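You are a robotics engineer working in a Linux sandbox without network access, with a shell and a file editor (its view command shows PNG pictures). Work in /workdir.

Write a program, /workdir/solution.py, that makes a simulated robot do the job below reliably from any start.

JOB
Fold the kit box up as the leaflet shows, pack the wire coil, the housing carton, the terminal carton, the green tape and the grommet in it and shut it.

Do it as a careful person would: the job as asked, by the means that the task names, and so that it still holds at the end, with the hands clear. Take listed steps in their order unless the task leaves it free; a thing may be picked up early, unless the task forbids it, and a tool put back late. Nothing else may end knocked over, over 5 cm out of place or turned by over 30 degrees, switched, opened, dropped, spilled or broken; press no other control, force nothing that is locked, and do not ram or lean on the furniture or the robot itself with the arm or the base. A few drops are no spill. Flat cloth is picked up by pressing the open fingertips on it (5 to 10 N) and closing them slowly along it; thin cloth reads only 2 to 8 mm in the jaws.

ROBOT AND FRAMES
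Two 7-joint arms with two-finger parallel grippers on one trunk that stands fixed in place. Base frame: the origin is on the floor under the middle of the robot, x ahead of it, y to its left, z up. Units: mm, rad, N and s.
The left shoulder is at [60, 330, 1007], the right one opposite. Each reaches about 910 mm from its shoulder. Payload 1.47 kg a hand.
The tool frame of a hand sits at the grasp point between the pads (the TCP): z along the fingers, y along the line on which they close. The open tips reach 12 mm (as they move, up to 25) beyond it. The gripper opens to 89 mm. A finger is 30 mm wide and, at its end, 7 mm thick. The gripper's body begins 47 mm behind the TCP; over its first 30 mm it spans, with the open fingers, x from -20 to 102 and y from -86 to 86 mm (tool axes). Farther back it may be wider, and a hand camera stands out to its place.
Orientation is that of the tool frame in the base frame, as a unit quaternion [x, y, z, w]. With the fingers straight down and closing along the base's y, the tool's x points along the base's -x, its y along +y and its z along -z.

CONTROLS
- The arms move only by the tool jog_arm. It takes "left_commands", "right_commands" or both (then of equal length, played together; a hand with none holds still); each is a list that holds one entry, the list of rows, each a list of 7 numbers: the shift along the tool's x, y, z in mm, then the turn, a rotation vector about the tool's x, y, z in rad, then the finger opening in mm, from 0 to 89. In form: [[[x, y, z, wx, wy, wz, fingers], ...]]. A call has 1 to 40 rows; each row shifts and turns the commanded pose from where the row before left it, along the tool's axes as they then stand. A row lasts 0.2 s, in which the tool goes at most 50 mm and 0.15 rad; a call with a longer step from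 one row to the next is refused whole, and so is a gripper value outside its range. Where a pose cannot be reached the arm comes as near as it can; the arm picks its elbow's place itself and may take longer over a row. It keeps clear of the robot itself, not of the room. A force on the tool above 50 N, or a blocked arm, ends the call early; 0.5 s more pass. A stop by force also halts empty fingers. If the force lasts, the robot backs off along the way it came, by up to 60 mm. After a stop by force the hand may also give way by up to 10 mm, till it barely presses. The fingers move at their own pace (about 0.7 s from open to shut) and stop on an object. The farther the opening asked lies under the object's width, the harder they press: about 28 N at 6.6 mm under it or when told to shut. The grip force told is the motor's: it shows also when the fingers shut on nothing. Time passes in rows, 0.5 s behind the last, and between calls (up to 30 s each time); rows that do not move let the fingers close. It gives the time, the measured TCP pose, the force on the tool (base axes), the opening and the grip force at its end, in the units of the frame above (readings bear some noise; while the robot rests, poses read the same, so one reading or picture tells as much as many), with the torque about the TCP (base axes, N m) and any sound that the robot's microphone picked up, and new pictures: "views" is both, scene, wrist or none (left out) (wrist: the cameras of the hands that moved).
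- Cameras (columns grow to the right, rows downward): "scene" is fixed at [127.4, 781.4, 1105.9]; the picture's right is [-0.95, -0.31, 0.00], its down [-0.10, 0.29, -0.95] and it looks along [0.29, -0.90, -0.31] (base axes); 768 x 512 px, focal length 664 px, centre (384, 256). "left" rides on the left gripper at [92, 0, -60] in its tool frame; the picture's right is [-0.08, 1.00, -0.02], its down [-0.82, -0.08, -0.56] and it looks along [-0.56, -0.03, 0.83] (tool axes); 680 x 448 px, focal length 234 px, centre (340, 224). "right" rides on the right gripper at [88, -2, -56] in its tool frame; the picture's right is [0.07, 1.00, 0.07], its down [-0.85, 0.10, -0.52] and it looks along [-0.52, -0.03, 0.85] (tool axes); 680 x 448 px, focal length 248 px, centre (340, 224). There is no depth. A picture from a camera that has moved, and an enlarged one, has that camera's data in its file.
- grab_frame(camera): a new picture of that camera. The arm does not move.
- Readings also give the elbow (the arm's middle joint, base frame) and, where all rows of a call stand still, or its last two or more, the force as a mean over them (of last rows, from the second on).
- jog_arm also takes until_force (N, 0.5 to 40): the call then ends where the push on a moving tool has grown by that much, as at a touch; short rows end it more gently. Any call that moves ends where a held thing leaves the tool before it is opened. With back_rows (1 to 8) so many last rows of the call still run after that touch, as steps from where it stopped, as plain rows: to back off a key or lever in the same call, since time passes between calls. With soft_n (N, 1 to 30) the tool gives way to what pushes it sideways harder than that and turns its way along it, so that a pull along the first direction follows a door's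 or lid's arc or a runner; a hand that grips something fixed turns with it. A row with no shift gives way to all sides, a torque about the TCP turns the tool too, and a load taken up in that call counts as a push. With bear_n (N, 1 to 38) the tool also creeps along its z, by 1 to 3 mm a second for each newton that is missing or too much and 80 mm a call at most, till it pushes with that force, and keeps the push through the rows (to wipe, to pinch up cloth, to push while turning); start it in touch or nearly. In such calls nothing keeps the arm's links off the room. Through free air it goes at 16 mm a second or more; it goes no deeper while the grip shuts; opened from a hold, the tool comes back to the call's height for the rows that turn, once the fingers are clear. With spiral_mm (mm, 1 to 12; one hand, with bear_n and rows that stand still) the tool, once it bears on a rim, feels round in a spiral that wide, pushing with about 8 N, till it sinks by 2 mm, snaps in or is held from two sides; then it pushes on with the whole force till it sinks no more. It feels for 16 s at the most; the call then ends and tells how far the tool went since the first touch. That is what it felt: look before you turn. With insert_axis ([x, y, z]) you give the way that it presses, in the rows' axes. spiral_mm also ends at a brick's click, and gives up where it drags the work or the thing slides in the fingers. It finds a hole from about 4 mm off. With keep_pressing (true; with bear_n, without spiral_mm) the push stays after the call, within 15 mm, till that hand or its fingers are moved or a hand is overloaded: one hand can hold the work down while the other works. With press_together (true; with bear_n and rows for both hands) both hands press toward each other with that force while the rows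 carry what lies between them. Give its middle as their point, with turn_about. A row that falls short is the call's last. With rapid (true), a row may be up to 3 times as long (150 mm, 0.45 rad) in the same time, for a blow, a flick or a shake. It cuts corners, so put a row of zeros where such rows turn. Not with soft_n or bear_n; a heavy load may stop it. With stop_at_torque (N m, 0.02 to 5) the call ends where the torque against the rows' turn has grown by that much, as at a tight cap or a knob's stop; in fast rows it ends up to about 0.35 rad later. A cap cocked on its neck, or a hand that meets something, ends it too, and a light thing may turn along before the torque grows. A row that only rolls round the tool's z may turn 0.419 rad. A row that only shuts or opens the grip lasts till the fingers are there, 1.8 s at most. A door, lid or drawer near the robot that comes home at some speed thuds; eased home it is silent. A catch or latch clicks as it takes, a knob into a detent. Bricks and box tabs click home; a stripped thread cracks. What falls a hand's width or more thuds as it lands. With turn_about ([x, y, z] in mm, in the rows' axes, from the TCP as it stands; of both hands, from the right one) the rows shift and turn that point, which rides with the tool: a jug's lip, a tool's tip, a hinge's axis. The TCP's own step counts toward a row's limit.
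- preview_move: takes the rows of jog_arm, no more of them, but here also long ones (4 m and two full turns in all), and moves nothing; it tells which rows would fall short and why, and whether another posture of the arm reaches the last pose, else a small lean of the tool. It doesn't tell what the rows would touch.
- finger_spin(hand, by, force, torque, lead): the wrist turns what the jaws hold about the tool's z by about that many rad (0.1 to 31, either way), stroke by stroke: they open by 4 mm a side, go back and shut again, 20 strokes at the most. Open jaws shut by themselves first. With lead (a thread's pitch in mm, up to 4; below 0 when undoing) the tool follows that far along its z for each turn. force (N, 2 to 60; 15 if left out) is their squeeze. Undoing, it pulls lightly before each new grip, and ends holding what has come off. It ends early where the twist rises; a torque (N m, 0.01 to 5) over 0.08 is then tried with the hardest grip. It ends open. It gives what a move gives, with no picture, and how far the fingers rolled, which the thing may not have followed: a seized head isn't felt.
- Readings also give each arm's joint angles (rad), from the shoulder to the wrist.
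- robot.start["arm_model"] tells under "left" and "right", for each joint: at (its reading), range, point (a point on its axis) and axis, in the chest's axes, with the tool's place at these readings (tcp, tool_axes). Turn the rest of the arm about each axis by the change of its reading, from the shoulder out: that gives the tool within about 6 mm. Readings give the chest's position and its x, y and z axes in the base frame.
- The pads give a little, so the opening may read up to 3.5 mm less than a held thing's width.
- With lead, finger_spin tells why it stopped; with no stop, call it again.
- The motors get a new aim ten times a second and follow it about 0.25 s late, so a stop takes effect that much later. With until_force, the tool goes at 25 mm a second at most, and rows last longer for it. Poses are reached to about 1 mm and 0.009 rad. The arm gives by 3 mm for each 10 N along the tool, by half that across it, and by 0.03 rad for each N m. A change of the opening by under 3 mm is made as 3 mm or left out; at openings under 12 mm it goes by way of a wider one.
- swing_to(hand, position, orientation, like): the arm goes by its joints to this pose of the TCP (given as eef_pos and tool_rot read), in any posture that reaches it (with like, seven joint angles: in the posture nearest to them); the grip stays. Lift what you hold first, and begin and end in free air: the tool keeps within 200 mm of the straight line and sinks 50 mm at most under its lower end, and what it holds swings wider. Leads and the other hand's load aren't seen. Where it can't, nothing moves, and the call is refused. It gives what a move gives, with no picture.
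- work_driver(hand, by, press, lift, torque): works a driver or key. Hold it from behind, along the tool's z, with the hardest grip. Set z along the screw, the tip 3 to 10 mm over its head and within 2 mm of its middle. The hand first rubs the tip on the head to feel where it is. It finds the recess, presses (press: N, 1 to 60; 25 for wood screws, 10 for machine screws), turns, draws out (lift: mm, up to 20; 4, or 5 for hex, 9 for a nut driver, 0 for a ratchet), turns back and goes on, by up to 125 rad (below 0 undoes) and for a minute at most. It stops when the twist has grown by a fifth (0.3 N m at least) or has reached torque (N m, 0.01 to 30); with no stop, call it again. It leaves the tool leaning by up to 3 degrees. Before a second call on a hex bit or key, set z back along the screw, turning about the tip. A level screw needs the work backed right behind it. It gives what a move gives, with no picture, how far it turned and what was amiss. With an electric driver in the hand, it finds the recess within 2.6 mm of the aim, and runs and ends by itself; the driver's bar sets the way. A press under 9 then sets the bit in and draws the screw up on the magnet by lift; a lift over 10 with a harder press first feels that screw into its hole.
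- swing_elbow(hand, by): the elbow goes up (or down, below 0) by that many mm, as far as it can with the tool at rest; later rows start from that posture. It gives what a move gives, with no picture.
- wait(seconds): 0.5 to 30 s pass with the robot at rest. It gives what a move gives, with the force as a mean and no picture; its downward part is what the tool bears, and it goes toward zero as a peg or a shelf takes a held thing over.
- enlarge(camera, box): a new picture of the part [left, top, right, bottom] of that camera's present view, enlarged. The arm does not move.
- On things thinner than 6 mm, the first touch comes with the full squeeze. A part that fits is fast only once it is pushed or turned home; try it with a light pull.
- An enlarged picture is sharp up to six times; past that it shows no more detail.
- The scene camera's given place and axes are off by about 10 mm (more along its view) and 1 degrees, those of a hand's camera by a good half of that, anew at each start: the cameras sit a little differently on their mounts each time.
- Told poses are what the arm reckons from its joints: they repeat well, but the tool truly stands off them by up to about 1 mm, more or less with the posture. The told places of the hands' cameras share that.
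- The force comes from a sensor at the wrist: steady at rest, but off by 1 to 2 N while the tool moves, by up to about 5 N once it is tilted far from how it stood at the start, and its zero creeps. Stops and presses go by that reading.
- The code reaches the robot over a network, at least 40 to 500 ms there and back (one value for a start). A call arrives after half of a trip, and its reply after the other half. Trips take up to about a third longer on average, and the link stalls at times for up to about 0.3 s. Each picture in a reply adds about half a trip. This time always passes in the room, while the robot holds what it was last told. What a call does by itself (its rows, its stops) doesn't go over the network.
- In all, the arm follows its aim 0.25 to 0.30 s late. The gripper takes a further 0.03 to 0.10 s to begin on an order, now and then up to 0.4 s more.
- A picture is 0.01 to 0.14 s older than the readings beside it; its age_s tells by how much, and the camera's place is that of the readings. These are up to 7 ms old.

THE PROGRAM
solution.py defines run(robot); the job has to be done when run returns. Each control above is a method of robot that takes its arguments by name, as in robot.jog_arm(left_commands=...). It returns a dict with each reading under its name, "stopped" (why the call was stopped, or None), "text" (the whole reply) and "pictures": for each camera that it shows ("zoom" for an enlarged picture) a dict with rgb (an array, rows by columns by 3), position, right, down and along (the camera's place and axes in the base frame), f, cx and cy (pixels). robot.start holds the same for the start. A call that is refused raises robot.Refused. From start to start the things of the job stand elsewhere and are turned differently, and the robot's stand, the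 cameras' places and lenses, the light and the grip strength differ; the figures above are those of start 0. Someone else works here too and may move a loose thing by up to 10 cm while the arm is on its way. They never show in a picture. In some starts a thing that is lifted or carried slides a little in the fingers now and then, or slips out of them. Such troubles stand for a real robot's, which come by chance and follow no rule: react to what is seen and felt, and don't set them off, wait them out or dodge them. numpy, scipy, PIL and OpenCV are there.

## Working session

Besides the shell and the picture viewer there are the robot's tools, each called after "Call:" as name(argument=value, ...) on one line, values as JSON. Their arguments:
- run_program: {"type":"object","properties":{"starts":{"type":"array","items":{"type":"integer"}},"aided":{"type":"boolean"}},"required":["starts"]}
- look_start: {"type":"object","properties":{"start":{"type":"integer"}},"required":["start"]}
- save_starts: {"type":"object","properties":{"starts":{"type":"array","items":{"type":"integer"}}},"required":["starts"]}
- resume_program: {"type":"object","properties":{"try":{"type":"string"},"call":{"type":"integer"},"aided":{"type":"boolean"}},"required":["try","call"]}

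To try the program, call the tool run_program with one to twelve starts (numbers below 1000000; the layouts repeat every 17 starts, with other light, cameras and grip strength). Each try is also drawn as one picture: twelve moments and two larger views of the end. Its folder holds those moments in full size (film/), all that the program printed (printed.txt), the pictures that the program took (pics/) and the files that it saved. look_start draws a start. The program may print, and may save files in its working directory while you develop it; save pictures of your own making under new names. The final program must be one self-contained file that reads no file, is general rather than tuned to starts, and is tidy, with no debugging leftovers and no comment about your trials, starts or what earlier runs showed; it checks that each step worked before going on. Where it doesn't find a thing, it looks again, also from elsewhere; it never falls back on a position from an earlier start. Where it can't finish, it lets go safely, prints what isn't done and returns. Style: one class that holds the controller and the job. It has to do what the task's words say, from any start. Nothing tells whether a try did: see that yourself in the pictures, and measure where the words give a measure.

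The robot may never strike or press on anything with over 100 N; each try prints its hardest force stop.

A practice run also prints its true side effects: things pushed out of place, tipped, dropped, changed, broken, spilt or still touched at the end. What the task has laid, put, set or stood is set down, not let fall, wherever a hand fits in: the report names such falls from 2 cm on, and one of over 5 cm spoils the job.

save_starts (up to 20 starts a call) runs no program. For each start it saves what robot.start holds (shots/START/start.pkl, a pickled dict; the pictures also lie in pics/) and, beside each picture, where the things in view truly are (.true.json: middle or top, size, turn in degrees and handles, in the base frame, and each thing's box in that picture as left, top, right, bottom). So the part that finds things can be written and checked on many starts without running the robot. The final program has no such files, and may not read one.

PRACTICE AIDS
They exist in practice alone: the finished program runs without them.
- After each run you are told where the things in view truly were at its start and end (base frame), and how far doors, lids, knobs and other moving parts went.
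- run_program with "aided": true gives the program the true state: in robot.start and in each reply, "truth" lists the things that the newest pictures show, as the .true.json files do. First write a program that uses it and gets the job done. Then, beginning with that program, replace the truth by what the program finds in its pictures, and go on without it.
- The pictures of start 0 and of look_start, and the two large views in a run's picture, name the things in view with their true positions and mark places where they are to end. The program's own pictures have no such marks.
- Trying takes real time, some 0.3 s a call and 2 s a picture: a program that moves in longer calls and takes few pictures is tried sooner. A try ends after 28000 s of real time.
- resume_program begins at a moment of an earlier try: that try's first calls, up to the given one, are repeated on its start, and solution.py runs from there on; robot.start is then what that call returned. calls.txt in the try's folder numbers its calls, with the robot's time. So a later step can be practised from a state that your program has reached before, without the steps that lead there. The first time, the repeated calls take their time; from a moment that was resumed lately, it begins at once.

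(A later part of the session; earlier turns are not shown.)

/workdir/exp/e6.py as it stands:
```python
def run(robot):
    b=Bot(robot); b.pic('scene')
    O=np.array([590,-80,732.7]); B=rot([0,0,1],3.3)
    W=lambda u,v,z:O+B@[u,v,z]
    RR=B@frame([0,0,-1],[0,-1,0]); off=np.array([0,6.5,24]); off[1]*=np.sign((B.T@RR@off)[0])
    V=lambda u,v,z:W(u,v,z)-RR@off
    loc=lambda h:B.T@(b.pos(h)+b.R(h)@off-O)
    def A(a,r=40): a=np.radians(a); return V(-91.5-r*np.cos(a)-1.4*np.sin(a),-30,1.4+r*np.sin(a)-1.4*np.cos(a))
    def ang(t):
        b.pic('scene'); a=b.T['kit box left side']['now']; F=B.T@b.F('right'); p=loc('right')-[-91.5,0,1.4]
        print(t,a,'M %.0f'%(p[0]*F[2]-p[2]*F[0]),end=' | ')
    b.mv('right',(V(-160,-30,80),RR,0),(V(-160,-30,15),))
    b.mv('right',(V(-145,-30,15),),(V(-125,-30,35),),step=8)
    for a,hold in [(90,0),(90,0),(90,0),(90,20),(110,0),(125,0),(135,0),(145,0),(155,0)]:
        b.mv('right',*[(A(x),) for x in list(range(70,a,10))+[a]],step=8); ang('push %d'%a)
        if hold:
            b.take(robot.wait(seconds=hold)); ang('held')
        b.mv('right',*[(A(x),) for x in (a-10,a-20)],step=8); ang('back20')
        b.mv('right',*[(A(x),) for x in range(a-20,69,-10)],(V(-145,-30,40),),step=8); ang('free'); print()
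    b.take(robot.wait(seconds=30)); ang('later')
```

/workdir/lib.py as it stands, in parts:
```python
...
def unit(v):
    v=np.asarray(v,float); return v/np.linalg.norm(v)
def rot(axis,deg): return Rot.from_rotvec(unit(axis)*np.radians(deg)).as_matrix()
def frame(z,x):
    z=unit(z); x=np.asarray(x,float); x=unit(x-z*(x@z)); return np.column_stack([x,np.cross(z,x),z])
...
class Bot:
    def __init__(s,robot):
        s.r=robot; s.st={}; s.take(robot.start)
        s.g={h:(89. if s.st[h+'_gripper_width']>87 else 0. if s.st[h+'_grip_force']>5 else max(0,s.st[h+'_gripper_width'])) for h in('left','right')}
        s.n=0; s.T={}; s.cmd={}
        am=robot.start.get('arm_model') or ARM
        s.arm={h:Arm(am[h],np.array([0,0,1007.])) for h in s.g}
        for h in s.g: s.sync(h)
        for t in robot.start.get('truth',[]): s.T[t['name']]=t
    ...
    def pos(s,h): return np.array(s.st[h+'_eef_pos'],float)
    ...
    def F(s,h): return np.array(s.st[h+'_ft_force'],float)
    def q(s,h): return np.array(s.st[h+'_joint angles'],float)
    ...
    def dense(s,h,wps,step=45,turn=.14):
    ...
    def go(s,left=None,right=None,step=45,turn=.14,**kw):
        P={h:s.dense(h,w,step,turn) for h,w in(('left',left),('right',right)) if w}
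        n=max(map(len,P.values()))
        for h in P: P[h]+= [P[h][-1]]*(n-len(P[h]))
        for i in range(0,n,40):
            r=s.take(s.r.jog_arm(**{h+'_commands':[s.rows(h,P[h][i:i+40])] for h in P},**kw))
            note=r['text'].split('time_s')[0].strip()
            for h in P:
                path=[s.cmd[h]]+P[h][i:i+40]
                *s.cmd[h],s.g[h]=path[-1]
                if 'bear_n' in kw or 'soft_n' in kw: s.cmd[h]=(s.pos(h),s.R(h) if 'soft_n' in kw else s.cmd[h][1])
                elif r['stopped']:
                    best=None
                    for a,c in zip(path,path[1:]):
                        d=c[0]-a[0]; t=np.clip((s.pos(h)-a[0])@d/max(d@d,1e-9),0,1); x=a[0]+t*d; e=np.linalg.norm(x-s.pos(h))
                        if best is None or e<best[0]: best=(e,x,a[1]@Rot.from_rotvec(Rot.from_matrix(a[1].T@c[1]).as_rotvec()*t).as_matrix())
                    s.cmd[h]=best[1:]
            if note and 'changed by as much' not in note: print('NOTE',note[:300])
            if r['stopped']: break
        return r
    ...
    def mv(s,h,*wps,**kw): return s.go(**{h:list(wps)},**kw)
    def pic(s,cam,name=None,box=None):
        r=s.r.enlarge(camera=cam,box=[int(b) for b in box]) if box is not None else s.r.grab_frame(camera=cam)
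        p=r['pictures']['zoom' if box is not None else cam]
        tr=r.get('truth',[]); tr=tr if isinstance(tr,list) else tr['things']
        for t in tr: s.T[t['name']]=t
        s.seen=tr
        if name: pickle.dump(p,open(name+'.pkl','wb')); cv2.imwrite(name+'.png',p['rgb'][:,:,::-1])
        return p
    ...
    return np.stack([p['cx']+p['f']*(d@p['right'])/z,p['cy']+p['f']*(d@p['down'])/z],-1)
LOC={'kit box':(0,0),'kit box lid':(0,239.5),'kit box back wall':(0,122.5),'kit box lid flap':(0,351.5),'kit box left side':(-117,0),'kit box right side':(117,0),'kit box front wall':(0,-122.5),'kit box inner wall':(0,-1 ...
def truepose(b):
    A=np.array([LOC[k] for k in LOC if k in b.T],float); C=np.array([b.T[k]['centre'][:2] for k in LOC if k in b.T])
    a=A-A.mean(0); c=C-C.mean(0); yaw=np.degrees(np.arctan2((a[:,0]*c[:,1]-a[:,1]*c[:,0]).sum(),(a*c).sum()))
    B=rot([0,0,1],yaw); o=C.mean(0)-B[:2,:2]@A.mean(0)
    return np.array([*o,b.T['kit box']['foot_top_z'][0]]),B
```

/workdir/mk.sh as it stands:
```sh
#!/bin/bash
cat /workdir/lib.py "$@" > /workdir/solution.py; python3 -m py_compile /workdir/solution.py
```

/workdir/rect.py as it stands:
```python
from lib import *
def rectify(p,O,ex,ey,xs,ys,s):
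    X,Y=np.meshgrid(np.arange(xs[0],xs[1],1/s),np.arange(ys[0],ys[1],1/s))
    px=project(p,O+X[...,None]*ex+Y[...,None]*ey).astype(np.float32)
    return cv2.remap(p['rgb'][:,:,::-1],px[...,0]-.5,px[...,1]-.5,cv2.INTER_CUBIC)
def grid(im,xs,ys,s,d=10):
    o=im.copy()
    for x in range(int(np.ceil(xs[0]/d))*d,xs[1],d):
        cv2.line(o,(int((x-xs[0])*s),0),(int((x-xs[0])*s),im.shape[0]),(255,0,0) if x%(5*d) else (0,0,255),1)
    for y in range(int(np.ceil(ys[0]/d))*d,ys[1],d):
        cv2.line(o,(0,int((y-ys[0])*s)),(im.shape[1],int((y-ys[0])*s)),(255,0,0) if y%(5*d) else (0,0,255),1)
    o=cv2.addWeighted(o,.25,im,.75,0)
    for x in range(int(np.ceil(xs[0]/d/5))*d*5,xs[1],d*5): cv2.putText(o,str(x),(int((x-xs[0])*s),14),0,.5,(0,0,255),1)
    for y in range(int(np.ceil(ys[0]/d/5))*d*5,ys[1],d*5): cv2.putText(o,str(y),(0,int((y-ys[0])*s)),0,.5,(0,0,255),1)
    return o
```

Call:
resume_program(try="010_start7", call=30, aided=true)

```text
start 7: the program ran to its end; ended at 154 s after 61 calls; force stops 0; side effects: kit box is still touched; picture: runs/011_start7/film.png
truly, at the start (base frame, mm): kit box middle [580.0, -76.0, 734.0], turned 3.0 degrees; wire coil middle [751.0, -288.0, 741.0]; kit box inside top [580.0, -75.0, 736.0], turned 3.0 degrees; housing carton middle [676.0, 358.0, 748.0], turned -13.0 degrees; terminal carton middle [443.0, -284.0, 746.0], turned 124.0 degrees; green tape middle [461.0, -438.0, 743.0], turned -103.0 degrees; grommet middle [830.0, 240.0, 747.0], turned -85.0 degrees; kit box left front ear middle [470.0, -206.0, 734.0], turned to -0.0 degrees (shut 90.0, open 0.0); kit box left back ear middle [456.0, 38.0, 734.0], turned to 0.0 degrees (shut 90.0, open 0.0); kit box left lid wing middle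 [459.0, 160.0, 734.0], turned to 0.0 degrees (shut 90.0, open 0.0); kit box left side middle [463.0, -83.0, 734.0], turned to 0.0 degrees (shut 90.0, open 0.0); kit box lid middle [566.0, 162.0, 734.0], turned to 0.0 degrees (shut 90.0, open 0.0); kit box back wall middle [573.0, 46.0, 734.0], turned to -0.0 degrees (shut 90.0, open 0.0); kit box front wall middle [587.0, -198.0, 734.0], turned to -0.0 degrees (shut 90.0, open 0.0); kit box wall top middle [589.0, -227.0, 734.0], turned to -0.0 degrees (shut 90.0, open 0.0); kit box inner wall middle [590.0, -256.0, 734.0], turned to 0.0 degrees (shut 90.0, open 0.0)
truly, at the end (base frame, mm): kit box middle [589.0, -80.0, 734.0], turned 3.0 degrees; wire coil middle [751.0, -288.0, 741.0]; kit box inside top [589.0, -79.0, 736.0], turned 3.0 degrees; housing carton middle [676.0, 358.0, 748.0], turned -13.0 degrees; terminal carton middle [443.0, -284.0, 746.0], turned 124.0 degrees; green tape middle [461.0, -438.0, 743.0], turned -103.0 degrees; grommet middle [830.0, 240.0, 747.0], turned -85.0 degrees; kit box right side middle [706.0, -74.0, 734.0], turned to 0.0 degrees (shut 90.0, open 0.0); kit box left side middle [479.0, -87.0, 752.0], turned to 44.0 degrees (shut 90.0, open 0.0); kit box left front ear middle [487.0, -209.0, 752.0], turned to 0.0 degrees (shut 90.0, open 0.0); kit box right back ear middle [699.0, 48.0, 734.0], turned to 0.1 degrees (shut 90.0, open 0.0); kit box back wall middle [582.0, 42.0, 734.0], turned to 0.0 degrees (shut 90.0, open 0.0); kit box right front ear middle [713.0, -196.0, 734.0], turned to 0.0 degrees (shut 90.0, open 0.0); kit box front wall middle [596.0, -202.0, 734.0], turned to 0.0 degrees (shut 90.0, open 0.0); kit box left back ear middle [472.0, 35.0, 752.0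], turned to 0.0 degrees (shut 90.0, open 0.0); kit box wall top middle [598.0, -231.0, 734.0], turned to -0.0 degrees (shut 90.0, open 0.0)
truly, parts that move: kit box left front ear turns from 90 (shut) to 0 (open) degrees: -0 at the start, -0 to -0 on the way, 0 at the end; kit box left back ear turns from 90 (shut) to 0 (open) degrees: 0 at the start, 0 to 0 on the way, 0 at the end; kit box left lid wing turns from 90 (shut) to 0 (open) degrees: 0 at the start, 0 to 0 on the way, 0 at the end; kit box left side turns from 90 (shut) to 0 (open) degrees: 0 at the start, 0 to 95 on the way, 44 at the end; kit box lid turns from 90 (shut) to 0 (open) degrees: 0 at the start, 0 to 0 on the way, 0 at the end; kit box back wall turns from 90 (shut) to 0 (open) degrees: -0 at the start, -0 to -0 on the way, 0 at the end; kit box front wall turns from 90 (shut) to 0 (open) degrees: -0 at the start, -0 to -0 on the way, 0 at the end; kit box wall top turns from 90 (shut) to 0 (open) degrees: -0 at the start, -0 to -0 on the way, -0 at the end
push 90 95.0 M 162 | back20 81.5 M 78 | free 46.8 M -8 | 
push 90 45.9 M 4 | back20 45.9 M -2 | free 45.4 M -12 | 
push 90 45.4 M -4 | back20 45.4 M -13 | free 44.2 M -8 | 
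push 90 44.2 M -0 | held 44.2 M -0 | back20 44.2 M -2 | free 44.2 M -21 | 
push 110 44.0 M -2 | back20 44.0 M -8 | free 44.0 M -11 | 
push 125 44.0 M 1 | back20 44.0 M -10 | free 44.0 M -13 | 
push 135 44.0 M -6 | back20 44.0 M -7 | free 44.0 M -18 | 
push 145 44.0 M -2 | back20 44.0 M -10 | free 44.0 M -6 | 
push 155 44.0 M -0 | back20 44.0 M -3 | free 44.0 M -16 | 
later 44.0 M -10 |
```

```bash
cd /workdir && python3 - <<'E'
s=open('exp/e6.py').read()
s=s.replace("b.pic('scene'); a=b.T","tr=[t['now'] for t in b.st.get('truth',[]) if t['name']=='kit box left side']; b.pic('scene'); a=tr,b.T")
s=s.replace("[(90,0),(90,0),(90,0),(90,20),(110,0),(125,0),(135,0),(145,0),(155,0)]","[(90,0),(90,0),(90,25),(130,0),(155,0),(172,0),(172,25)]")
s=s.replace("b.mv('right',*[(A(x),) for x in list(range(70,a,10))+[a]],step=8)","b.mv('right',(V(-130,-30,25),),*[(A(x),) for x in list(range(70,a,10))+[a]],step=12)")
s=s.replace("        b.mv('right',*[(A(x),) for x in (a-10,a-20)],step=8); ang('back20')\n","")
s=s.replace("(V(-145,-30,40),),step=8","(V(-135,-30,25),),step=12").replace("range(a-20,69,-10)","range(a-10,69,-10)")
open('exp/e6.py','w').write(s)
E
./mk.sh exp/e6.py
```

```text
(no output)
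```

Call:
resume_program(try="010_start7", call=30, aided=true)

```text
start 7: the program ran to its end; ended at 162 s after 37 calls; force stops 0; side effects: kit box is still touched; picture: runs/012_start7/film.png
truly, at the start (base frame, mm): kit box middle [580.0, -76.0, 734.0], turned 3.0 degrees; wire coil middle [751.0, -288.0, 741.0]; kit box inside top [580.0, -75.0, 736.0], turned 3.0 degrees; housing carton middle [676.0, 358.0, 748.0], turned -13.0 degrees; terminal carton middle [443.0, -284.0, 746.0], turned 124.0 degrees; green tape middle [461.0, -438.0, 743.0], turned -103.0 degrees; grommet middle [830.0, 240.0, 747.0], turned -85.0 degrees; kit box left front ear middle [470.0, -206.0, 734.0], turned to -0.0 degrees (shut 90.0, open 0.0); kit box left back ear middle [456.0, 38.0, 734.0], turned to 0.0 degrees (shut 90.0, open 0.0); kit box left lid wing middle [459.0, 160.0, 734.0], turned to 0.0 degrees (shut 90.0, open 0.0); kit box left side middle [463.0, -83.0, 734.0], turned to 0.0 degrees (shut 90.0, open 0.0); kit box lid middle [566.0, 162.0, 734.0], turned to 0.0 degrees (shut 90.0, open 0.0); kit box back wall middle [573.0, 46.0, 734.0], turned to -0.0 degrees (shut 90.0, open 0.0); kit box front wall middle [587.0, -198.0, 734.0], turned to -0.0 degrees (shut 90.0, open 0.0); kit box wall top middle [589.0, -227.0, 734.0], turned to -0.0 degrees (shut 90.0, open 0.0); kit box inner wall middle [590.0, -256.0, 734.0], turned to 0.0 degrees (shut 90.0, open 0.0)
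truly, at the end (base frame, mm): kit box middle [590.0, -80.0, 734.0], turned 3.0 degrees; wire coil middle [751.0, -288.0, 741.0]; kit box inside top [590.0, -79.0, 736.0], turned 3.0 degrees; housing carton middle [676.0, 358.0, 748.0], turned -13.0 degrees; terminal carton middle [443.0, -284.0, 746.0], turned 124.0 degrees; green tape middle [461.0, -438.0, 743.0], turned -103.0 degrees; grommet middle [830.0, 240.0, 747.0], turned -85.0 degrees; kit box right side middle [707.0, -73.0, 734.0], turned to 0.0 degrees (shut 90.0, open 0.0); kit box left side middle [501.0, -85.0, 760.0], turned to 96.1 degrees (shut 90.0, open 0.0); kit box left front ear middle [488.0, -201.0, 762.0], turned to -44.1 degrees (shut 90.0, open 0.0); kit box right back ear middle [700.0, 48.0, 734.0], turned to 0.1 degrees (shut 90.0, open 0.0); kit box back wall middle [583.0, 42.0, 734.0], turned to 0.0 degrees (shut 90.0, open 0.0); kit box left back ear middle [475.0, 27.0, 762.0], turned to -44.1 degrees (shut 90.0, open 0.0); kit box right front ear middle [714.0, -196.0, 734.0], turned to 0.0 degrees (shut 90.0, open 0.0); kit box front wall middle [597.0, -202.0, 734.0], turned to 0.0 degrees (shut 90.0, open 0.0); kit box wall top middle [599.0, -231.0, 734.0], turned to -0.0 degrees (shut 90.0, open 0.0)
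truly, parts that move: kit box left front ear turns from 90 (shut) to 0 (open) degrees: -0 at the start, -77 to -0 on the way, -44.1 at the end; kit box left back ear turns from 90 (shut) to 0 (open) degrees: 0 at the start, -77 to 0 on the way, -44.1 at the end; kit box left lid wing turns from 90 (shut) to 0 (open) degrees: 0 at the start, 0 to 0 on the way, 0 at the end; kit box left side turns from 90 (shut) to 0 (open) degrees: 0 at the start, 0 to 160.4 on the way, 96.1 at the end; kit box lid turns from 90 (shut) to 0 (open) degrees: 0 at the start, 0 to 0 on the way, 0 at the end; kit box back wall turns from 90 (shut) to 0 (open) degrees: -0 at the start, -0 to -0 on the way, 0 at the end; kit box front wall turns from 90 (shut) to 0 (open) degrees: -0 at the start, -0 to -0 on the way, 0 at the end; kit box wall top turns from 90 (shut) to 0 (open) degrees: -0 at the start, -0 to -0 on the way, -0 at the end
push 90 ([94.6], 94.7) M 155 | free ([46.7], 46.7) M -2 | 
push 90 ([95.0], 95.1) M 153 | free ([49.3], 49.3) M -12 | 
push 90 ([95.8], 96.0) M 146 | held ([96.4], 96.4) M 119 | free ([56.1], 56.1) M -11 | 
push 130 ([128.6], 128.7) M 137 | free ([65.3], 65.3) M -11 | 
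push 155 ([143.6], 143.9) M 614 | free ([41.1], 41.1) M -139 | 
push 172 ([152.1], 153.8) M 1055 | free ([82.6], 82.6) M -7 | 
push 172 ([160.1], 160.2) M 699 | held ([160.4], 160.4) M 663 | free ([96.1], 96.1) M 2 | 
later ([96.1], 96.1) M -13 |
```

```bash
cd /workdir
cat > prim.py <<'E'
Z=np.array([0,0,1.])
SH={'left side':'LS','right side':'RS','left front ear':'lfe','right front ear':'rfe','left back ear':'lbe','right back ear':'rbe','front wall':'FW','wall top':'top','inner wall':'in','back wall':'BW','lid':'lid','lid flap':'flap','left lid wing':'lw','right lid wing':'rw'}
def tipz(g): return np.interp(g,[0,20,45,60,75,89],[24,25,23.5,21.3,17.5,12.2])
class X(Bot):
    def setup(s):
        s.pose(); s.holder=None
    def take(s,r):
        if 'truth' in r: s.live={t['name']:t for t in r['truth']}
        return Bot.take(s,r)
    def pose(s):
        L=s.live; t=L['kit box']; A=[(0,0)]; C=[t['centre'][:2]]
        for k,f,a in [('left side','pivot',(-91.6,0)),('right side','pivot',(91.6,0)),('back wall','pivot',(0,96.6)),('front wall','pivot',(0,-96.6))]:
            if 'kit box '+k in L: A.append(a); C.append(L['kit box '+k][f][:2])
        for k in ('lid','lid flap','inner wall'):
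            if 'kit box '+k in L:
                c=np.array(L['kit box '+k]['centre'][:2]); d=(c-C[0])@rot(Z,t['yaw'])[:2,1]; A.append((0,d)); C.append(c)
        A=np.array(A,float); C=np.array(C); a=A-A.mean(0); c=C-C.mean(0)
        yaw=np.degrees(np.arctan2((a[:,0]*c[:,1]-a[:,1]*c[:,0]).sum(),(a*c).sum())) if len(A)>1 else t['yaw']
        s.B=rot(Z,yaw); s.O=np.array([*(C.mean(0)-s.B[:2,:2]@A.mean(0)),getattr(s,'zt',t['foot_top_z'][0])])
    def W(s,*p): return s.O+s.B@np.array(p if len(p)==3 else p[0],float)
    def loc(s,h): return s.B.T@(s.pos(h)+s.R(h)[:,2]*tipz(s.st[h+'_gripper_width'])-s.O)
    def f(s,h): return s.B.T@s.F(h)
    def P(s,p,R,g=0,step=None):
        R=s.B@R; w=(s.W(p)-R[:,2]*tipz(g),R,g)
        return w+(step,) if step else w
    def show(s,tag,h=None):
        t=s.live.get('kit box',{}); note=s.st['text'].split('time_s')[0]; snd=[l for l in s.st['text'].split('\n') if 'sound' in l]
        print(tag,'t%.0f'%s.st['time_s'],*((s.loc(h),s.f(h),'g%.1f'%s.st[h+'_gripper_width']) if h else ()),' '.join('%s %.0f'%(SH[k[8:]],v['now']) for k,v in sorted(s.live.items()) if abs(v.get('now',0))>1),'box',(s.B.T@(np.array(t['centre'])-s.O)).round(),t['yaw'],t['tilt'],*snd)
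    def look(s,*cams):
        for c in cams: s.take(s.r.grab_frame(camera=c))
    def travel(s,zsafe=130,**kw):
        a={}
        for h,w in kw.items():
            p=s.cmd[h][0]; z=s.O[2]+zsafe
            a[h]=[(np.array([p[0],p[1],max(p[2],z)]),),(np.array([w[0][0],w[0][1],max(z,w[0][2])]),w[1],w[2]),w]
        return s.go(**a)
    def press(s,h,n=30):
        s.mv(h,*[(None,)]*5,bear_n=n,keep_pressing=True); s.holder=h
    def edge_lift(s,h,hinge,out,L,R,top=52,push=14):
        hinge=np.array(hinge,float); out=np.array(out,float)
        at=lambda d,z,st=None:s.P(hinge+out*(d+6.5)+Z*z,R,0,st)
        s.mv(h,at(L+5,5),at(L+5,-6,1.5),until_force=2); zt=s.loc(h)[2]
        d=L-8
        for i in range(4):
            s.mv(h,*([at(L+5,zt-1)] if i==0 else []),at(d,zt-1,3)); f=s.f(h)@out-.6*max(0,s.f(h)[2]); s.show('push',h)
            if f>push-3.5: break
            d-=min(6,(push-2-f)*1.1+1)
        s.mv(h,*[at(d-L*(1-np.cos(a)),zt+L*np.sin(a)) for a in np.radians(np.arange(4,top+1,4))]); s.show('lifted',h)
        s.mv(h,at(L+10,zt+L*np.sin(np.radians(top))+6,12)); s.show('free')
    def over(s,hinge,out,L,R,a0,a1,r,g=0):
        hinge=np.array(hinge,float); out=np.array(out,float); w=[]
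        for a in np.radians(np.linspace(a0,a1,int(abs(a1-a0)/8)+2)):
            c,n=np.cos(a),np.sin(a)
            if a<=np.pi/2: d=L*c+1.4*n+13; z=np.clip(L*n-15,4,r-7)
            else:
                z=max(r*n+1.4-1.4*c-8*n**3,0); d=r*c+1.4*n+6.5+6.5*n**3
                pen=max(1.4-((d-6.5)*n-(z-1.4)*c),1.4-((d-13)*n-(z+8-1.4)*c)); d+=pen*n; z-=pen*c
            w.append(s.P(hinge+out*d+Z*z,R,g))
        return w
    def ear(s,h,su,sv,side,a1,R,r=44,hh=30):
        sa=np.radians(side); up=np.array([su*np.cos(sa),0,np.sin(sa)]); inn=np.array([-su*np.sin(sa),0,np.cos(sa)]); ev=np.array([0,sv,0.])
        H=np.array([su*91.6,sv*93.2,1.4]); w=[]
        for a in np.radians(np.linspace(-15,a1,int((a1+15)/10)+1)):
            d=ev*np.cos(a)+inn*np.sin(a); n=-ev*np.sin(a)+inn*np.cos(a); nt=R.T@n
            half=max(15*abs(nt[0])+6.5*abs(nt[1]),8*abs(nt[0])+13*abs(nt[1]))
            w.append(s.P(H+up*hh+d*r-n*(half+1.4)-Z*10,R))
        return w
DN=lambda x:frame([0,0,-1],x)
E
cat > exp/e7.py <<'E'
def run(robot):
    b=X(robot); b.setup(); K,F='left','right'
    b.go(left=[b.P((60,190,250),DN([1,0,0]),89)],right=[b.P((-120,-130,250),DN([0,-1,0]),0)])
    for su in (-1,1):
        R=DN([0,-1,0]) if su<0 else DN([0,1,0]); h,o=(F,K) if su<0 else (K,F)
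        b.travel(**{o:b.P((-su*55,0,7),DN([-su,0,0]),89),h:b.P((su*156,0,8),R)})
        b.press(o); b.pose(); b.show('press',o); print(b.q(h),b.q(o))
        H=(su*91.6,0,0); out=(su,0,0)
        b.edge_lift(h,H,out,51.3,R); b.pose()
        b.mv(h,b.P((su*162,0,4),R),*b.over(H,out,51.3,R,15,130,42)); b.show('over',h)
        b.take(robot.wait(seconds=15)); b.show('held',h)
        b.mv(h,*b.over(H,out,51.3,R,130,60,42)); b.show('free'); b.pose()
    b.travel(left=b.P((0,50,7),DN([0,1,0]),89),right=b.P((-130,-140,90),DN([0,-1,0])))
    b.press(K,15); b.take(robot.jog_arm(right_commands=[[[0]*7]],views='both')); b.pose(); b.show('ready')
E
./mk.sh prim.py exp/e7.py
```

```text
(no output)
```

Call:
run_program(starts=[7], aided=true)

```text
start 7: the program ran to its end; ended at 95 s after 27 calls; force stops 0; side effects: none; picture: runs/013_start7/film.png
truly, at the start (base frame, mm): kit box middle [580.0, -76.0, 734.0], turned 3.0 degrees; wire coil middle [751.0, -288.0, 741.0]; kit box inside top [580.0, -75.0, 736.0], turned 3.0 degrees; housing carton middle [676.0, 358.0, 748.0], turned -13.0 degrees; terminal carton middle [443.0, -284.0, 746.0], turned 124.0 degrees; green tape middle [461.0, -438.0, 743.0], turned -103.0 degrees; grommet middle [830.0, 240.0, 747.0], turned -85.0 degrees; kit box left front ear middle [470.0, -206.0, 734.0], turned to -0.0 degrees (shut 90.0, open 0.0); kit box left back ear middle [456.0, 38.0, 734.0], turned to 0.0 degrees (shut 90.0, open 0.0); kit box left lid wing middle [459.0, 160.0, 734.0], turned to 0.0 degrees (shut 90.0, open 0.0); kit box left side middle [463.0, -83.0, 734.0], turned to 0.0 degrees (shut 90.0, open 0.0); kit box lid middle [566.0, 162.0, 734.0], turned to 0.0 degrees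 (shut 90.0, open 0.0); kit box back wall middle [573.0, 46.0, 734.0], turned to -0.0 degrees (shut 90.0, open 0.0); kit box front wall middle [587.0, -198.0, 734.0], turned to -0.0 degrees (shut 90.0, open 0.0); kit box wall top middle [589.0, -227.0, 734.0], turned to -0.0 degrees (shut 90.0, open 0.0); kit box inner wall middle [590.0, -256.0, 734.0], turned to 0.0 degrees (shut 90.0, open 0.0)
truly, at the end (base frame, mm): kit box middle [584.0, -78.0, 734.0], turned 3.0 degrees; wire coil middle [751.0, -288.0, 741.0]; kit box inside top [584.0, -76.0, 736.0], turned 3.0 degrees; housing carton middle [676.0, 358.0, 748.0], turned -13.0 degrees; terminal carton middle [443.0, -284.0, 746.0], turned 124.0 degrees; green tape middle [461.0, -438.0, 743.0], turned -103.0 degrees; grommet middle [830.0, 240.0, 747.0], turned -85.0 degrees; kit box right lid wing middle [679.0, 170.0, 734.0], turned to 0.0 degrees (shut 90.0, open 0.0); kit box lid middle [572.0, 161.0, 734.0], turned to -0.0 degrees (shut 90.0, open 0.0); kit box back wall middle [578.0, 44.0, 734.0], turned to 0.0 degrees (shut 90.0, open 0.0); kit box right back ear middle [695.0, 50.0, 734.0], turned to 0.0 degrees (shut 90.0, open 0.0); kit box left back ear middle [468.0, 38.0, 752.0], turned to 0.0 degrees (shut 90.0, open 0.0); kit box left side middle [474.0, -83.0, 752.0], turned to 42.7 degrees (shut 90.0, open 0.0); kit box lid flap middle [566.0, 273.0, 734.0], turned to 0.0 degrees (shut 90.0, open 0.0); kit box left lid wing middle [465.0, 159.0, 734.0], turned to 0.0 degrees (shut 90.0, open 0.0); kit box right side middle [701.0, -72.0, 734.0], turned to 0.0 degrees (shut 90.0, open 0.0)
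truly, parts that move: kit box left front ear turns from 90 (shut) to 0 (open) degrees: -0 at the start, -0 to -0 on the way, 0 at the end; kit box left back ear turns from 90 (shut) to 0 (open) degrees: 0 at the start, 0 to 0 on the way, 0 at the end; kit box left lid wing turns from 90 (shut) to 0 (open) degrees: 0 at the start, 0 to 0 on the way, 0 at the end; kit box left side turns from 90 (shut) to 0 (open) degrees: 0 at the start, 0 to 75.1 on the way, 42.7 at the end; kit box lid turns from 90 (shut) to 0 (open) degrees: 0 at the start, 0 to 0 on the way, -0 at the end; kit box back wall turns from 90 (shut) to 0 (open) degrees: -0 at the start, -0 to -0 on the way, 0 at the end; kit box front wall turns from 90 (shut) to 0 (open) degrees: -0 at the start, -0 to -0 on the way, 0 at the end; kit box wall top turns from 90 (shut) to 0 (open) degrees: -0 at the start, -0 to -0 on the way, -0 at the end
long way round left
long way round right
press t13 [55.6 -2.2  2. ] [-8.   6.5 26.4] g89.1  box [ 0. -0.  1.] 3.0 0
[ 0.6  0.3 -0.   2.4  0.   0.5  2.1] [ 0.7  1.2 -0.2  0.9  0.2  1.1  0.6]
push t17 [-146.8    0.1    0. ] [-8.8 -0.5  6. ] g0.0  box [ 1. -0.  1.] 3.0 0
push t18 [-143.5    0.1    0.1] [-14.1  -2.5   8.6] g0.0  box [ 4. -2.  1.] 3.0 0
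push t19 [-141.4    0.7    0.1] [-17.8  -2.5  11.3] g0.0  box [ 5. -2.  1.] 3.0 0
lifted t22 [-117.9   -0.5   41.3] [-11.9  -3.2   8.8] g0.0 LS 55 box [ 7. -2.  1.] 3.0 0
free t24 LS 24 box [ 7. -2.  1.] 3.0 0
over t27 [-119.3    1.1   35. ] [-5.3 -0.2  3. ] g0.0 LS 75 box [0. 0. 1.] 3.0 0
held t43 [-118.8    1.    34.8] [-4.  -0.1  2.6] g0.0 LS 75 box [0. 0. 1.] 3.0 0
free t45 LS 43 box [0. 0. 1.] 3.0 0
long way round right
press t49 [-159.5   -2.3   89.9] [ 0.1 -0.   0.2] g88.8 LS 43 box [ 0. -0.  1.] 3.0 0
[ 0.6  1.2 -0.2  0.5  0.2  1.4  1. ] [ 0.6  0.1 -0.   2.3  0.   0.7  1.5]
push t56 [ 67.   20.8 133.3] [ 0.2 -0.   0.4] g0.0 LS 43 box [ 0. -0.  1.] 3.0 0
push t58 [ 65.3  26.6 132.4] [0.2 0.2 0.1] g0.0 LS 43 box [ 0. -0.  1.] 3.0 0
push t59 [ 62.8  32.2 132.1] [ 0.2  0.1 -0.2] g0.0 LS 43 box [ 0. -0.  1.] 3.0 0
push t60 [ 61.8  37.4 131.6] [ 0.1 -0.   0.2] g0.0 LS 43 box [ 0. -0.  1.] 3.0 0
lifted t63 [ 52.2  62.5 173.5] [ 0.3 -0.   0.1] g0.0 LS 43 box [ 0. -0.  1.] 3.0 0
free t66 LS 43 box [ 0. -0.  1.] 3.0 0
over t70 [ 36.9 103.6  98.4] [ 0.3 -0.1  0.3] g0.0 LS 43 box [ 0. -0.  1.] 3.0 0
held t86 [ 37.  103.7  98.2] [ 0.3 -0.   0.3] g0.0 LS 43 box [ 0. -0.  1.] 3.0 0
free t88 LS 43 box [ 0. -0.  1.] 3.0 0
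ready t94 LS 43 box [ 0. -0.  1.] 3.0 0
```

```bash
cd /workdir; tail -3 $(ls -d runs/* | tail -1)/calls.txt | cut -c1-200
```

```text
25 91.7 s jog_arm
26 93.3 s jog_arm
27 94.4 s jog_arm
```

View /workdir/runs/013_start7/film.png

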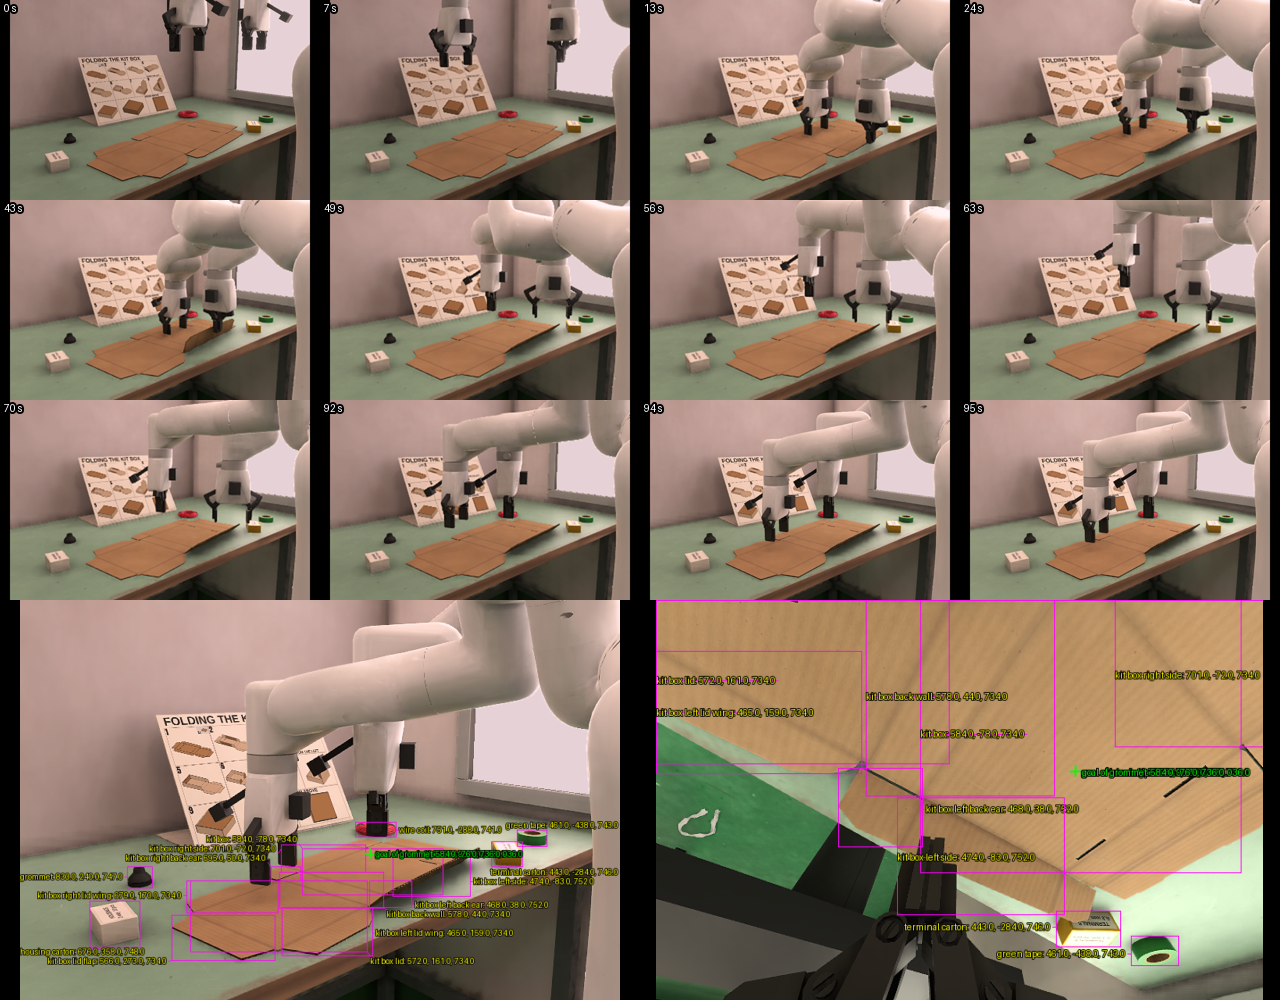

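```bash
cd /workdir; cat runs/013_start7/calls.txt | head -12; cat > exp/e8.py <<'E'
def run(robot):
    b=X(robot); b.setup()
    print(robot.start['text'][:1500].split('truth')[0])
    for d in ([60,0,0],[0,60,0],[0,0,100],[-60,0,0]):
        rows=b.rows('right',b.dense('right',[(b.pos('right')+d,)],10))
        r=robot.preview_move(right_commands=[rows]); print({k:v for k,v in r.items() if k!='truth'})
E
./mk.sh prim.py exp/e8.py
```

```text
1 7.4 s jog_arm
2 10.9 s jog_arm
3 12.6 s jog_arm
4 14.8 s jog_arm
5 16.8 s jog_arm
6 18.0 s jog_arm
7 19.0 s jog_arm
8 22.3 s jog_arm
9 24.1 s jog_arm
10 27.0 s jog_arm
11 42.6 s wait
12 45.2 s jog_arm
```

Call:
resume_program(try="013_start7", call=11, aided=true)

```text
start 7: the program ran to its end; ended at 43 s after 4 calls; force stops 0; side effects: kit box is still touched; kit box left side is still touched; picture: runs/014_start7/film.png
truly, at the start (base frame, mm): kit box middle [580.0, -76.0, 734.0], turned 3.0 degrees; wire coil middle [751.0, -288.0, 741.0]; kit box inside top [580.0, -75.0, 736.0], turned 3.0 degrees; housing carton middle [676.0, 358.0, 748.0], turned -13.0 degrees; terminal carton middle [443.0, -284.0, 746.0], turned 124.0 degrees; green tape middle [461.0, -438.0, 743.0], turned -103.0 degrees; grommet middle [830.0, 240.0, 747.0], turned -85.0 degrees; kit box left front ear middle [470.0, -206.0, 734.0], turned to -0.0 degrees (shut 90.0, open 0.0); kit box left back ear middle [456.0, 38.0, 734.0], turned to 0.0 degrees (shut 90.0, open 0.0); kit box left lid wing middle [459.0, 160.0, 734.0], turned to 0.0 degrees (shut 90.0, open 0.0); kit box left side middle [463.0, -83.0, 734.0], turned to 0.0 degrees (shut 90.0, open 0.0); kit box lid middle [566.0, 162.0, 734.0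], turned to 0.0 degrees (shut 90.0, open 0.0); kit box back wall middle [573.0, 46.0, 734.0], turned to -0.0 degrees (shut 90.0, open 0.0); kit box front wall middle [587.0, -198.0, 734.0], turned to -0.0 degrees (shut 90.0, open 0.0); kit box wall top middle [589.0, -227.0, 734.0], turned to -0.0 degrees (shut 90.0, open 0.0); kit box inner wall middle [590.0, -256.0, 734.0], turned to 0.0 degrees (shut 90.0, open 0.0)
truly, at the end (base frame, mm): kit box middle [589.0, -79.0, 734.0], turned 3.0 degrees; wire coil middle [751.0, -288.0, 741.0]; kit box inside top [589.0, -78.0, 736.0], turned 3.0 degrees; housing carton middle [676.0, 358.0, 748.0], turned -13.0 degrees; terminal carton middle [443.0, -284.0, 746.0], turned 124.0 degrees; green tape middle [461.0, -438.0, 743.0], turned -103.0 degrees; grommet middle [830.0, 240.0, 747.0], turned -85.0 degrees; kit box left side middle [491.0, -85.0, 759.0], turned to 75.1 degrees (shut 90.0, open 0.0); kit box right side middle [706.0, -73.0, 734.0], turned to 0.0 degrees (shut 90.0, open 0.0); kit box left back ear middle [484.0, 37.0, 759.0], turned to 0.0 degrees (shut 90.0, open 0.0); kit box left front ear middle [498.0, -207.0, 759.0], turned to 0.0 degrees (shut 90.0, open 0.0); kit box front wall middle [596.0, -201.0, 734.0], turned to 0.0 degrees (shut 90.0, open 0.0); kit box back wall middle [582.0, 43.0, 734.0], turned to 0.0 degrees (shut 90.0, open 0.0); kit box right front ear middle [713.0, -195.0, 734.0], turned to 0.0 degrees (shut 90.0, open 0.0); kit box right back ear middle [699.0, 49.0, 734.0], turned to 0.0 degrees (shut 90.0, open 0.0); kit box wall top middle [598.0, -230.0, 734.0], turned to -0.0 degrees (shut 90.0, open 0.0)
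truly, parts that move: kit box left front ear turns from 90 (shut) to 0 (open) degrees: -0 at the start, -0 to -0 on the way, 0 at the end; kit box left back ear turns from 90 (shut) to 0 (open) degrees: 0 at the start, 0 to 0 on the way, 0 at the end; kit box left lid wing turns from 90 (shut) to 0 (open) degrees: 0 at the start, 0 to 0 on the way, 0 at the end; kit box left side turns from 90 (shut) to 0 (open) degrees: 0 at the start, 0 to 75.1 on the way, 75.1 at the end; kit box lid turns from 90 (shut) to 0 (open) degrees: 0 at the start, 0 to 0 on the way, 0 at the end; kit box back wall turns from 90 (shut) to 0 (open) degrees: -0 at the start, -0 to -0 on the way, 0 at the end; kit box front wall turns from 90 (shut) to 0 (open) degrees: -0 at the start, -0 to -0 on the way, 0 at the end; kit box wall top turns from 90 (shut) to 0 (open) degrees: -0 at the start, -0 to -0 on the way, -0 at the end
[2.7, 3.5, 28.8]
left_mean force: [2.7, 3.43, 28.93]
left_still pressing with: 30
left_ft_torque: [0.09, 0.32, -0.12]
left_gripper_width: 90.1
left_grip_force: 3.2
left_joint angles: [0.681, 1.166, -0.159, 0.874, 0.166, 1.087, 0.595]
left_elbow: [290.0, 153.7, 1075.0]
right_eef_pos: [470.3, -84.3, 791.9]
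right_tool_rot: [0.728, -0.686, 0.0, 0.001]
right_ft_force: [-4.0, -0.3, 2.6]
right_mean force: [-4.45, -0.37, 2.59]
right_ft_torque: [-0.03, 0.02, -0.02]
right_gripper_width: 0.0
right_grip_force: 22.2
right_joint angles: [0.597, 0.309, -0.058, 2.204, 0.028, 0.632, 2.03]
right_elbow: [177.0, -254.0, 1269.9]
chest position: [-0.6, 0.1, 1007.0]
chest axes: [[1.0, 0.0, 0.0007], [0.0, 1.0, -0.0001], [-0.0007, 0.0001, 1.0]]
{'stopped': None, 'text': 'right hand would fall short: row 1, 2, 3, 4, 5, 6 (row 1: the arm would meet the other arm; short by 10.0 mm and 0.0 rad; no clear posture reaches the last pose from here; it does with the tool turned by [0.262, 0.017, 0.0] rad about the base axes)', 'right hand would fall short': 'row 1, 2, 3, 4, 5, 6 (row 1: the arm would meet the other arm; short by 10.0 mm and 0.0 rad; no clear posture reaches the last pose from here; it does with the tool turned by [0.262, 0.017, 0.0] rad about the base axes)', 'pictures': {}}
{'stopped': None, 'text': 'right hand would fall short: row 1, 2, 3, 4, 5, 6 (row 1: the arm would meet the other arm; short by 10.0 mm and 0.0 rad; no clear posture reaches the last pose from here; it does with the tool turned by [0.192, -0.175, 0.0] rad about the base axes)', 'right hand would fall short': 'row 1, 2, 3, 4, 5, 6 (row 1: the arm would meet the other arm; short by 10.0 mm and 0.0 rad; no clear posture reaches the last pose from here; it does with the tool turned by [0.192, -0.175, 0.0] rad about the base axes)', 'pictures': {}}
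{'stopped': None, 'text': 'right hand would fall short: row 1, 2, 3, 4, 5, 6, 7, 8, 9, 10 (row 1: the arm would meet the other arm; short by 10.0 mm and 0.0 rad; no clear posture reaches the last pose from here; it does with the tool turned by [0.017, -0.262, 0.0] rad about the base axes)', 'right hand would fall short': 'row 1, 2, 3, 4, 5, 6, 7, 8, 9, 10 (row 1: the arm would meet the other arm; short by 10.0 mm and 0.0 rad; no clear posture reaches the last pose from here; it does with the tool turned by [0.017, -0.262, 0.0] rad about the base axes)', 'pictures': {}}
{'stopped': None, 'text': 'every row is in reach', 'every row is in reach': '', 'pictures': {}}
```

```bash
cd /workdir
python3 - <<'E'
from rect import *
ims=[]
for s in range(17):
    d=pickle.load(open(f'shots/{s}/start.pkl','rb'))
    xs=(-620,620); ys=(-1050,-150); k=.31
    out=None
    for c in ['scene','right','left']:
        p=dict(d['pictures'][c]); rgb=np.maximum(p['rgb'],1)
        if c!='scene': rgb[255:]=0
        p['rgb']=rgb
        im=rectify(p,np.array([0,0,740.]),np.array([0,-1.,0]),np.array([-1.,0,0]),xs,ys,k)
        if out is None: out=im
        else:
            m=cv2.erode((im.sum(2)>0).astype(np.uint8),np.ones((3,3)))>0
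            ym=int((620-(d['left_eef_pos'][1]+d['right_eef_pos'][1])/2)*k)
            if c=='left': m[:,ym:]=0
            else: m[:,:ym]=0
            out[m]=im[m]
    out=grid((255*(out/255.)**.7).astype(np.uint8),xs,ys,k,100); cv2.putText(out,str(s),(170,40),0,1,(255,255,0),2); ims.append(out)
ims+=[ims[0]*0]*3
cv2.imwrite('v/m.png',np.vstack([np.hstack(ims[i:i+5]) for i in range(0,20,5)]))
E
```

```text
(no output)
```

View /workdir/v/m.png

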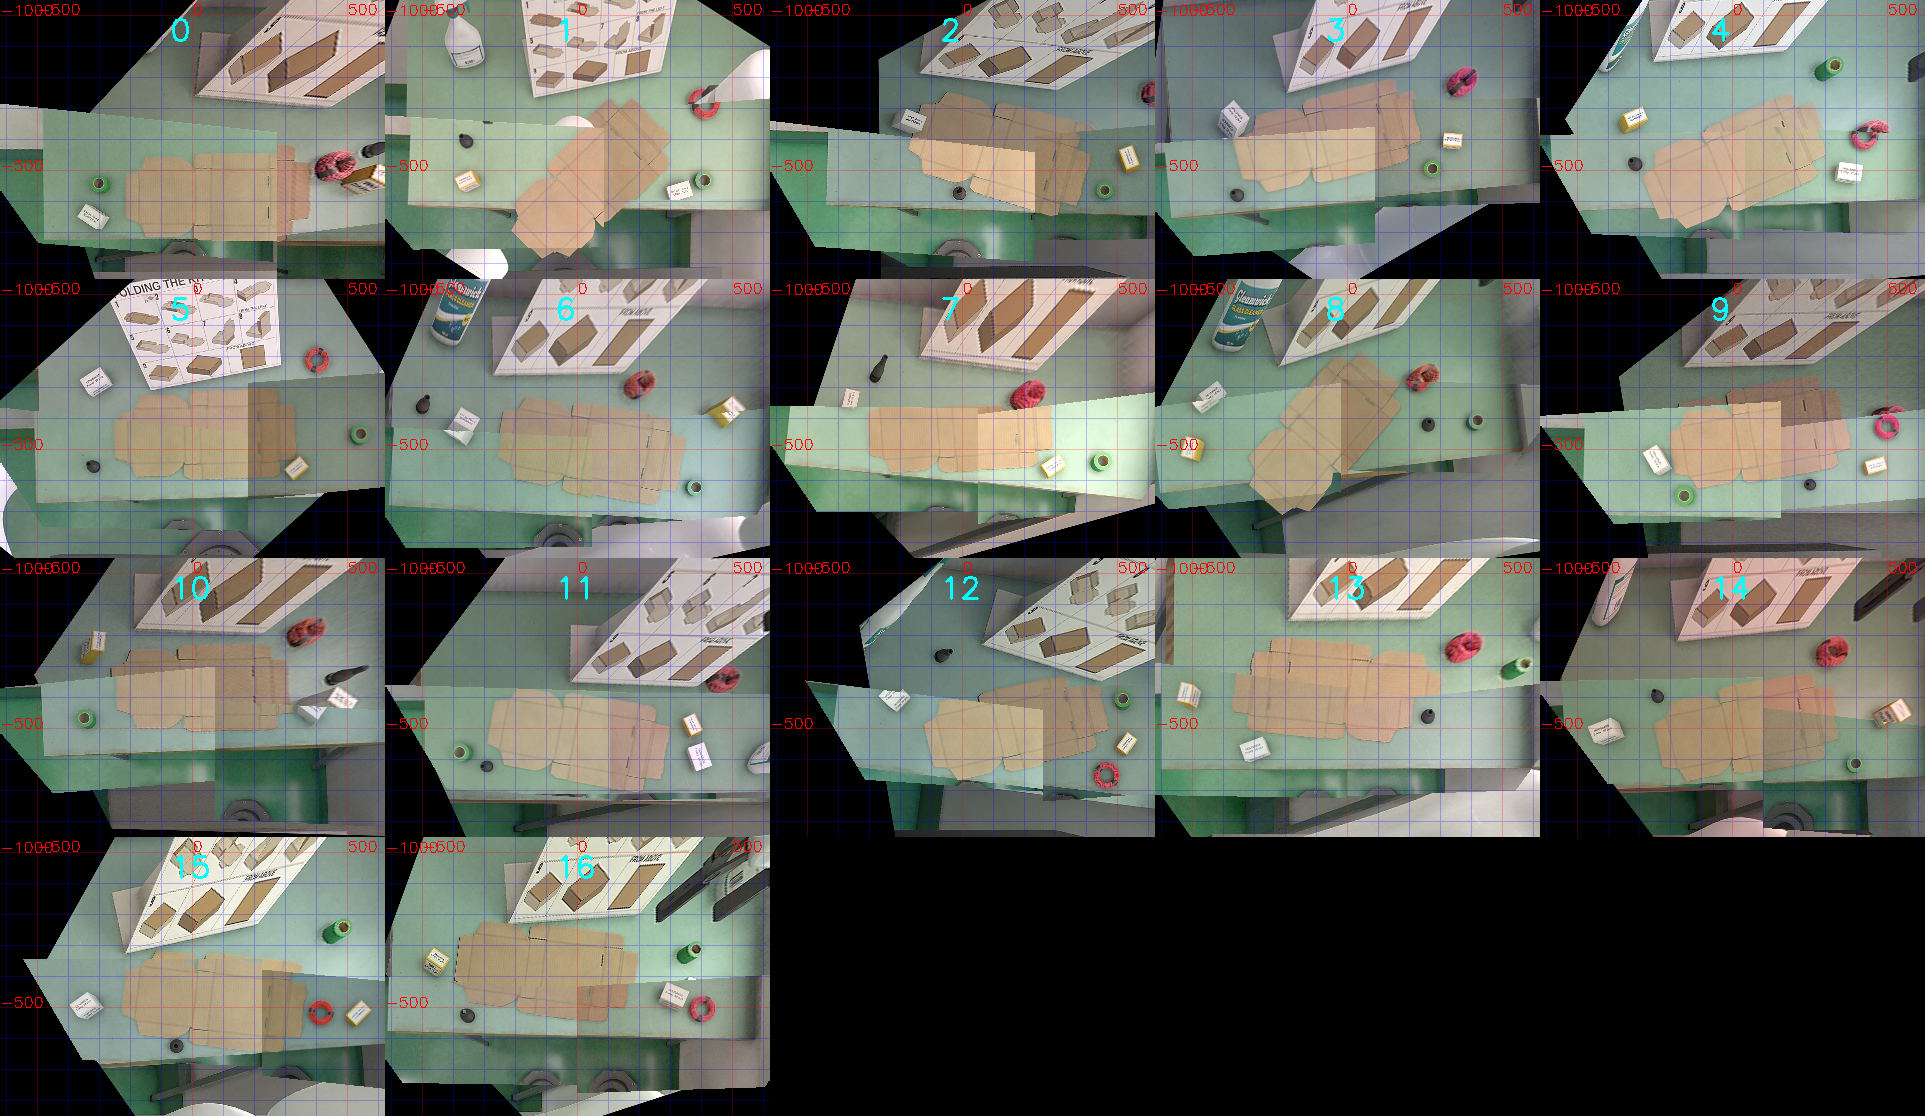

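```bash
cd /workdir; python3 - <<'E'
s=open('prim.py').read()
s=s.replace("s.mv(h,*[(None,)]*5,bear_n=n,keep_pressing=True); s.holder=h","s.mv(h,*[(None,)]*5,bear_n=n,keep_pressing=True,insert_axis=[float(a) for a in s.cmd[h][1].T@-Z]); s.holder=h")
s+='''def LEAN(d,deg,x):
    d=unit(d); a=np.radians(deg); return frame(-Z*np.cos(a)-d*np.sin(a),x)
'''
open('prim.py','w').write(s)
s=open('lib.py').read()
s=s.replace("            if r['stopped']: break","            for h in P:\n                if np.linalg.norm(s.pos(h)-s.cmd[h][0])>4+1.2*np.linalg.norm(s.F(h)): print('SHORT',h,s.pos(h)-s.cmd[h][0],[l for l in r['text'].split('\\n') if 'short' in l or 'reach' in l]); raise SystemExit\n            if r['stopped']: break")
open('lib.py','w').write(s)
E
cat > exp/e7.py <<'E'
def run(robot):
    b=X(robot); b.setup(); K,F='left','right'
    RK=LEAN([0,1,0],40,[0,-1,0]); R=DN([0,1,0])
    b.go(left=[b.P((0,200,250),RK,50)],right=[b.P((-120,-150,250),R,0)])
    for su in (-1,1):
        h,o=F,K
        b.travel(zsafe=90,**{o:b.P((-su*35,0,13),RK,50),h:b.P((su*156,10,8),R)})
        b.show('above',o); b.press(o); b.show('press',o); b.pose(); print(b.q(h),b.q(o))
        H=(su*91.6,10,0); out=(su,0,0)
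        b.edge_lift(h,H,out,51.3,R); b.pose()
        b.mv(h,b.P((su*162,10,4),R),*b.over(H,out,51.3,R,15,130,42)); b.show('over',h)
        b.take(robot.wait(seconds=15)); b.show('held',h)
        b.mv(h,*b.over(H,out,51.3,R,130,60,42),views='wrist'); b.show('free',o); b.pose()
    b.travel(zsafe=90,left=b.P((0,50,13),RK,50),right=b.P((-130,-140,90),DN([1,0,0])))
    b.press(K,20); b.take(robot.jog_arm(right_commands=[[[0]*7]],views='both')); b.pose(); b.show('ready')
E
./mk.sh prim.py exp/e7.py
```

```text
(no output)
```

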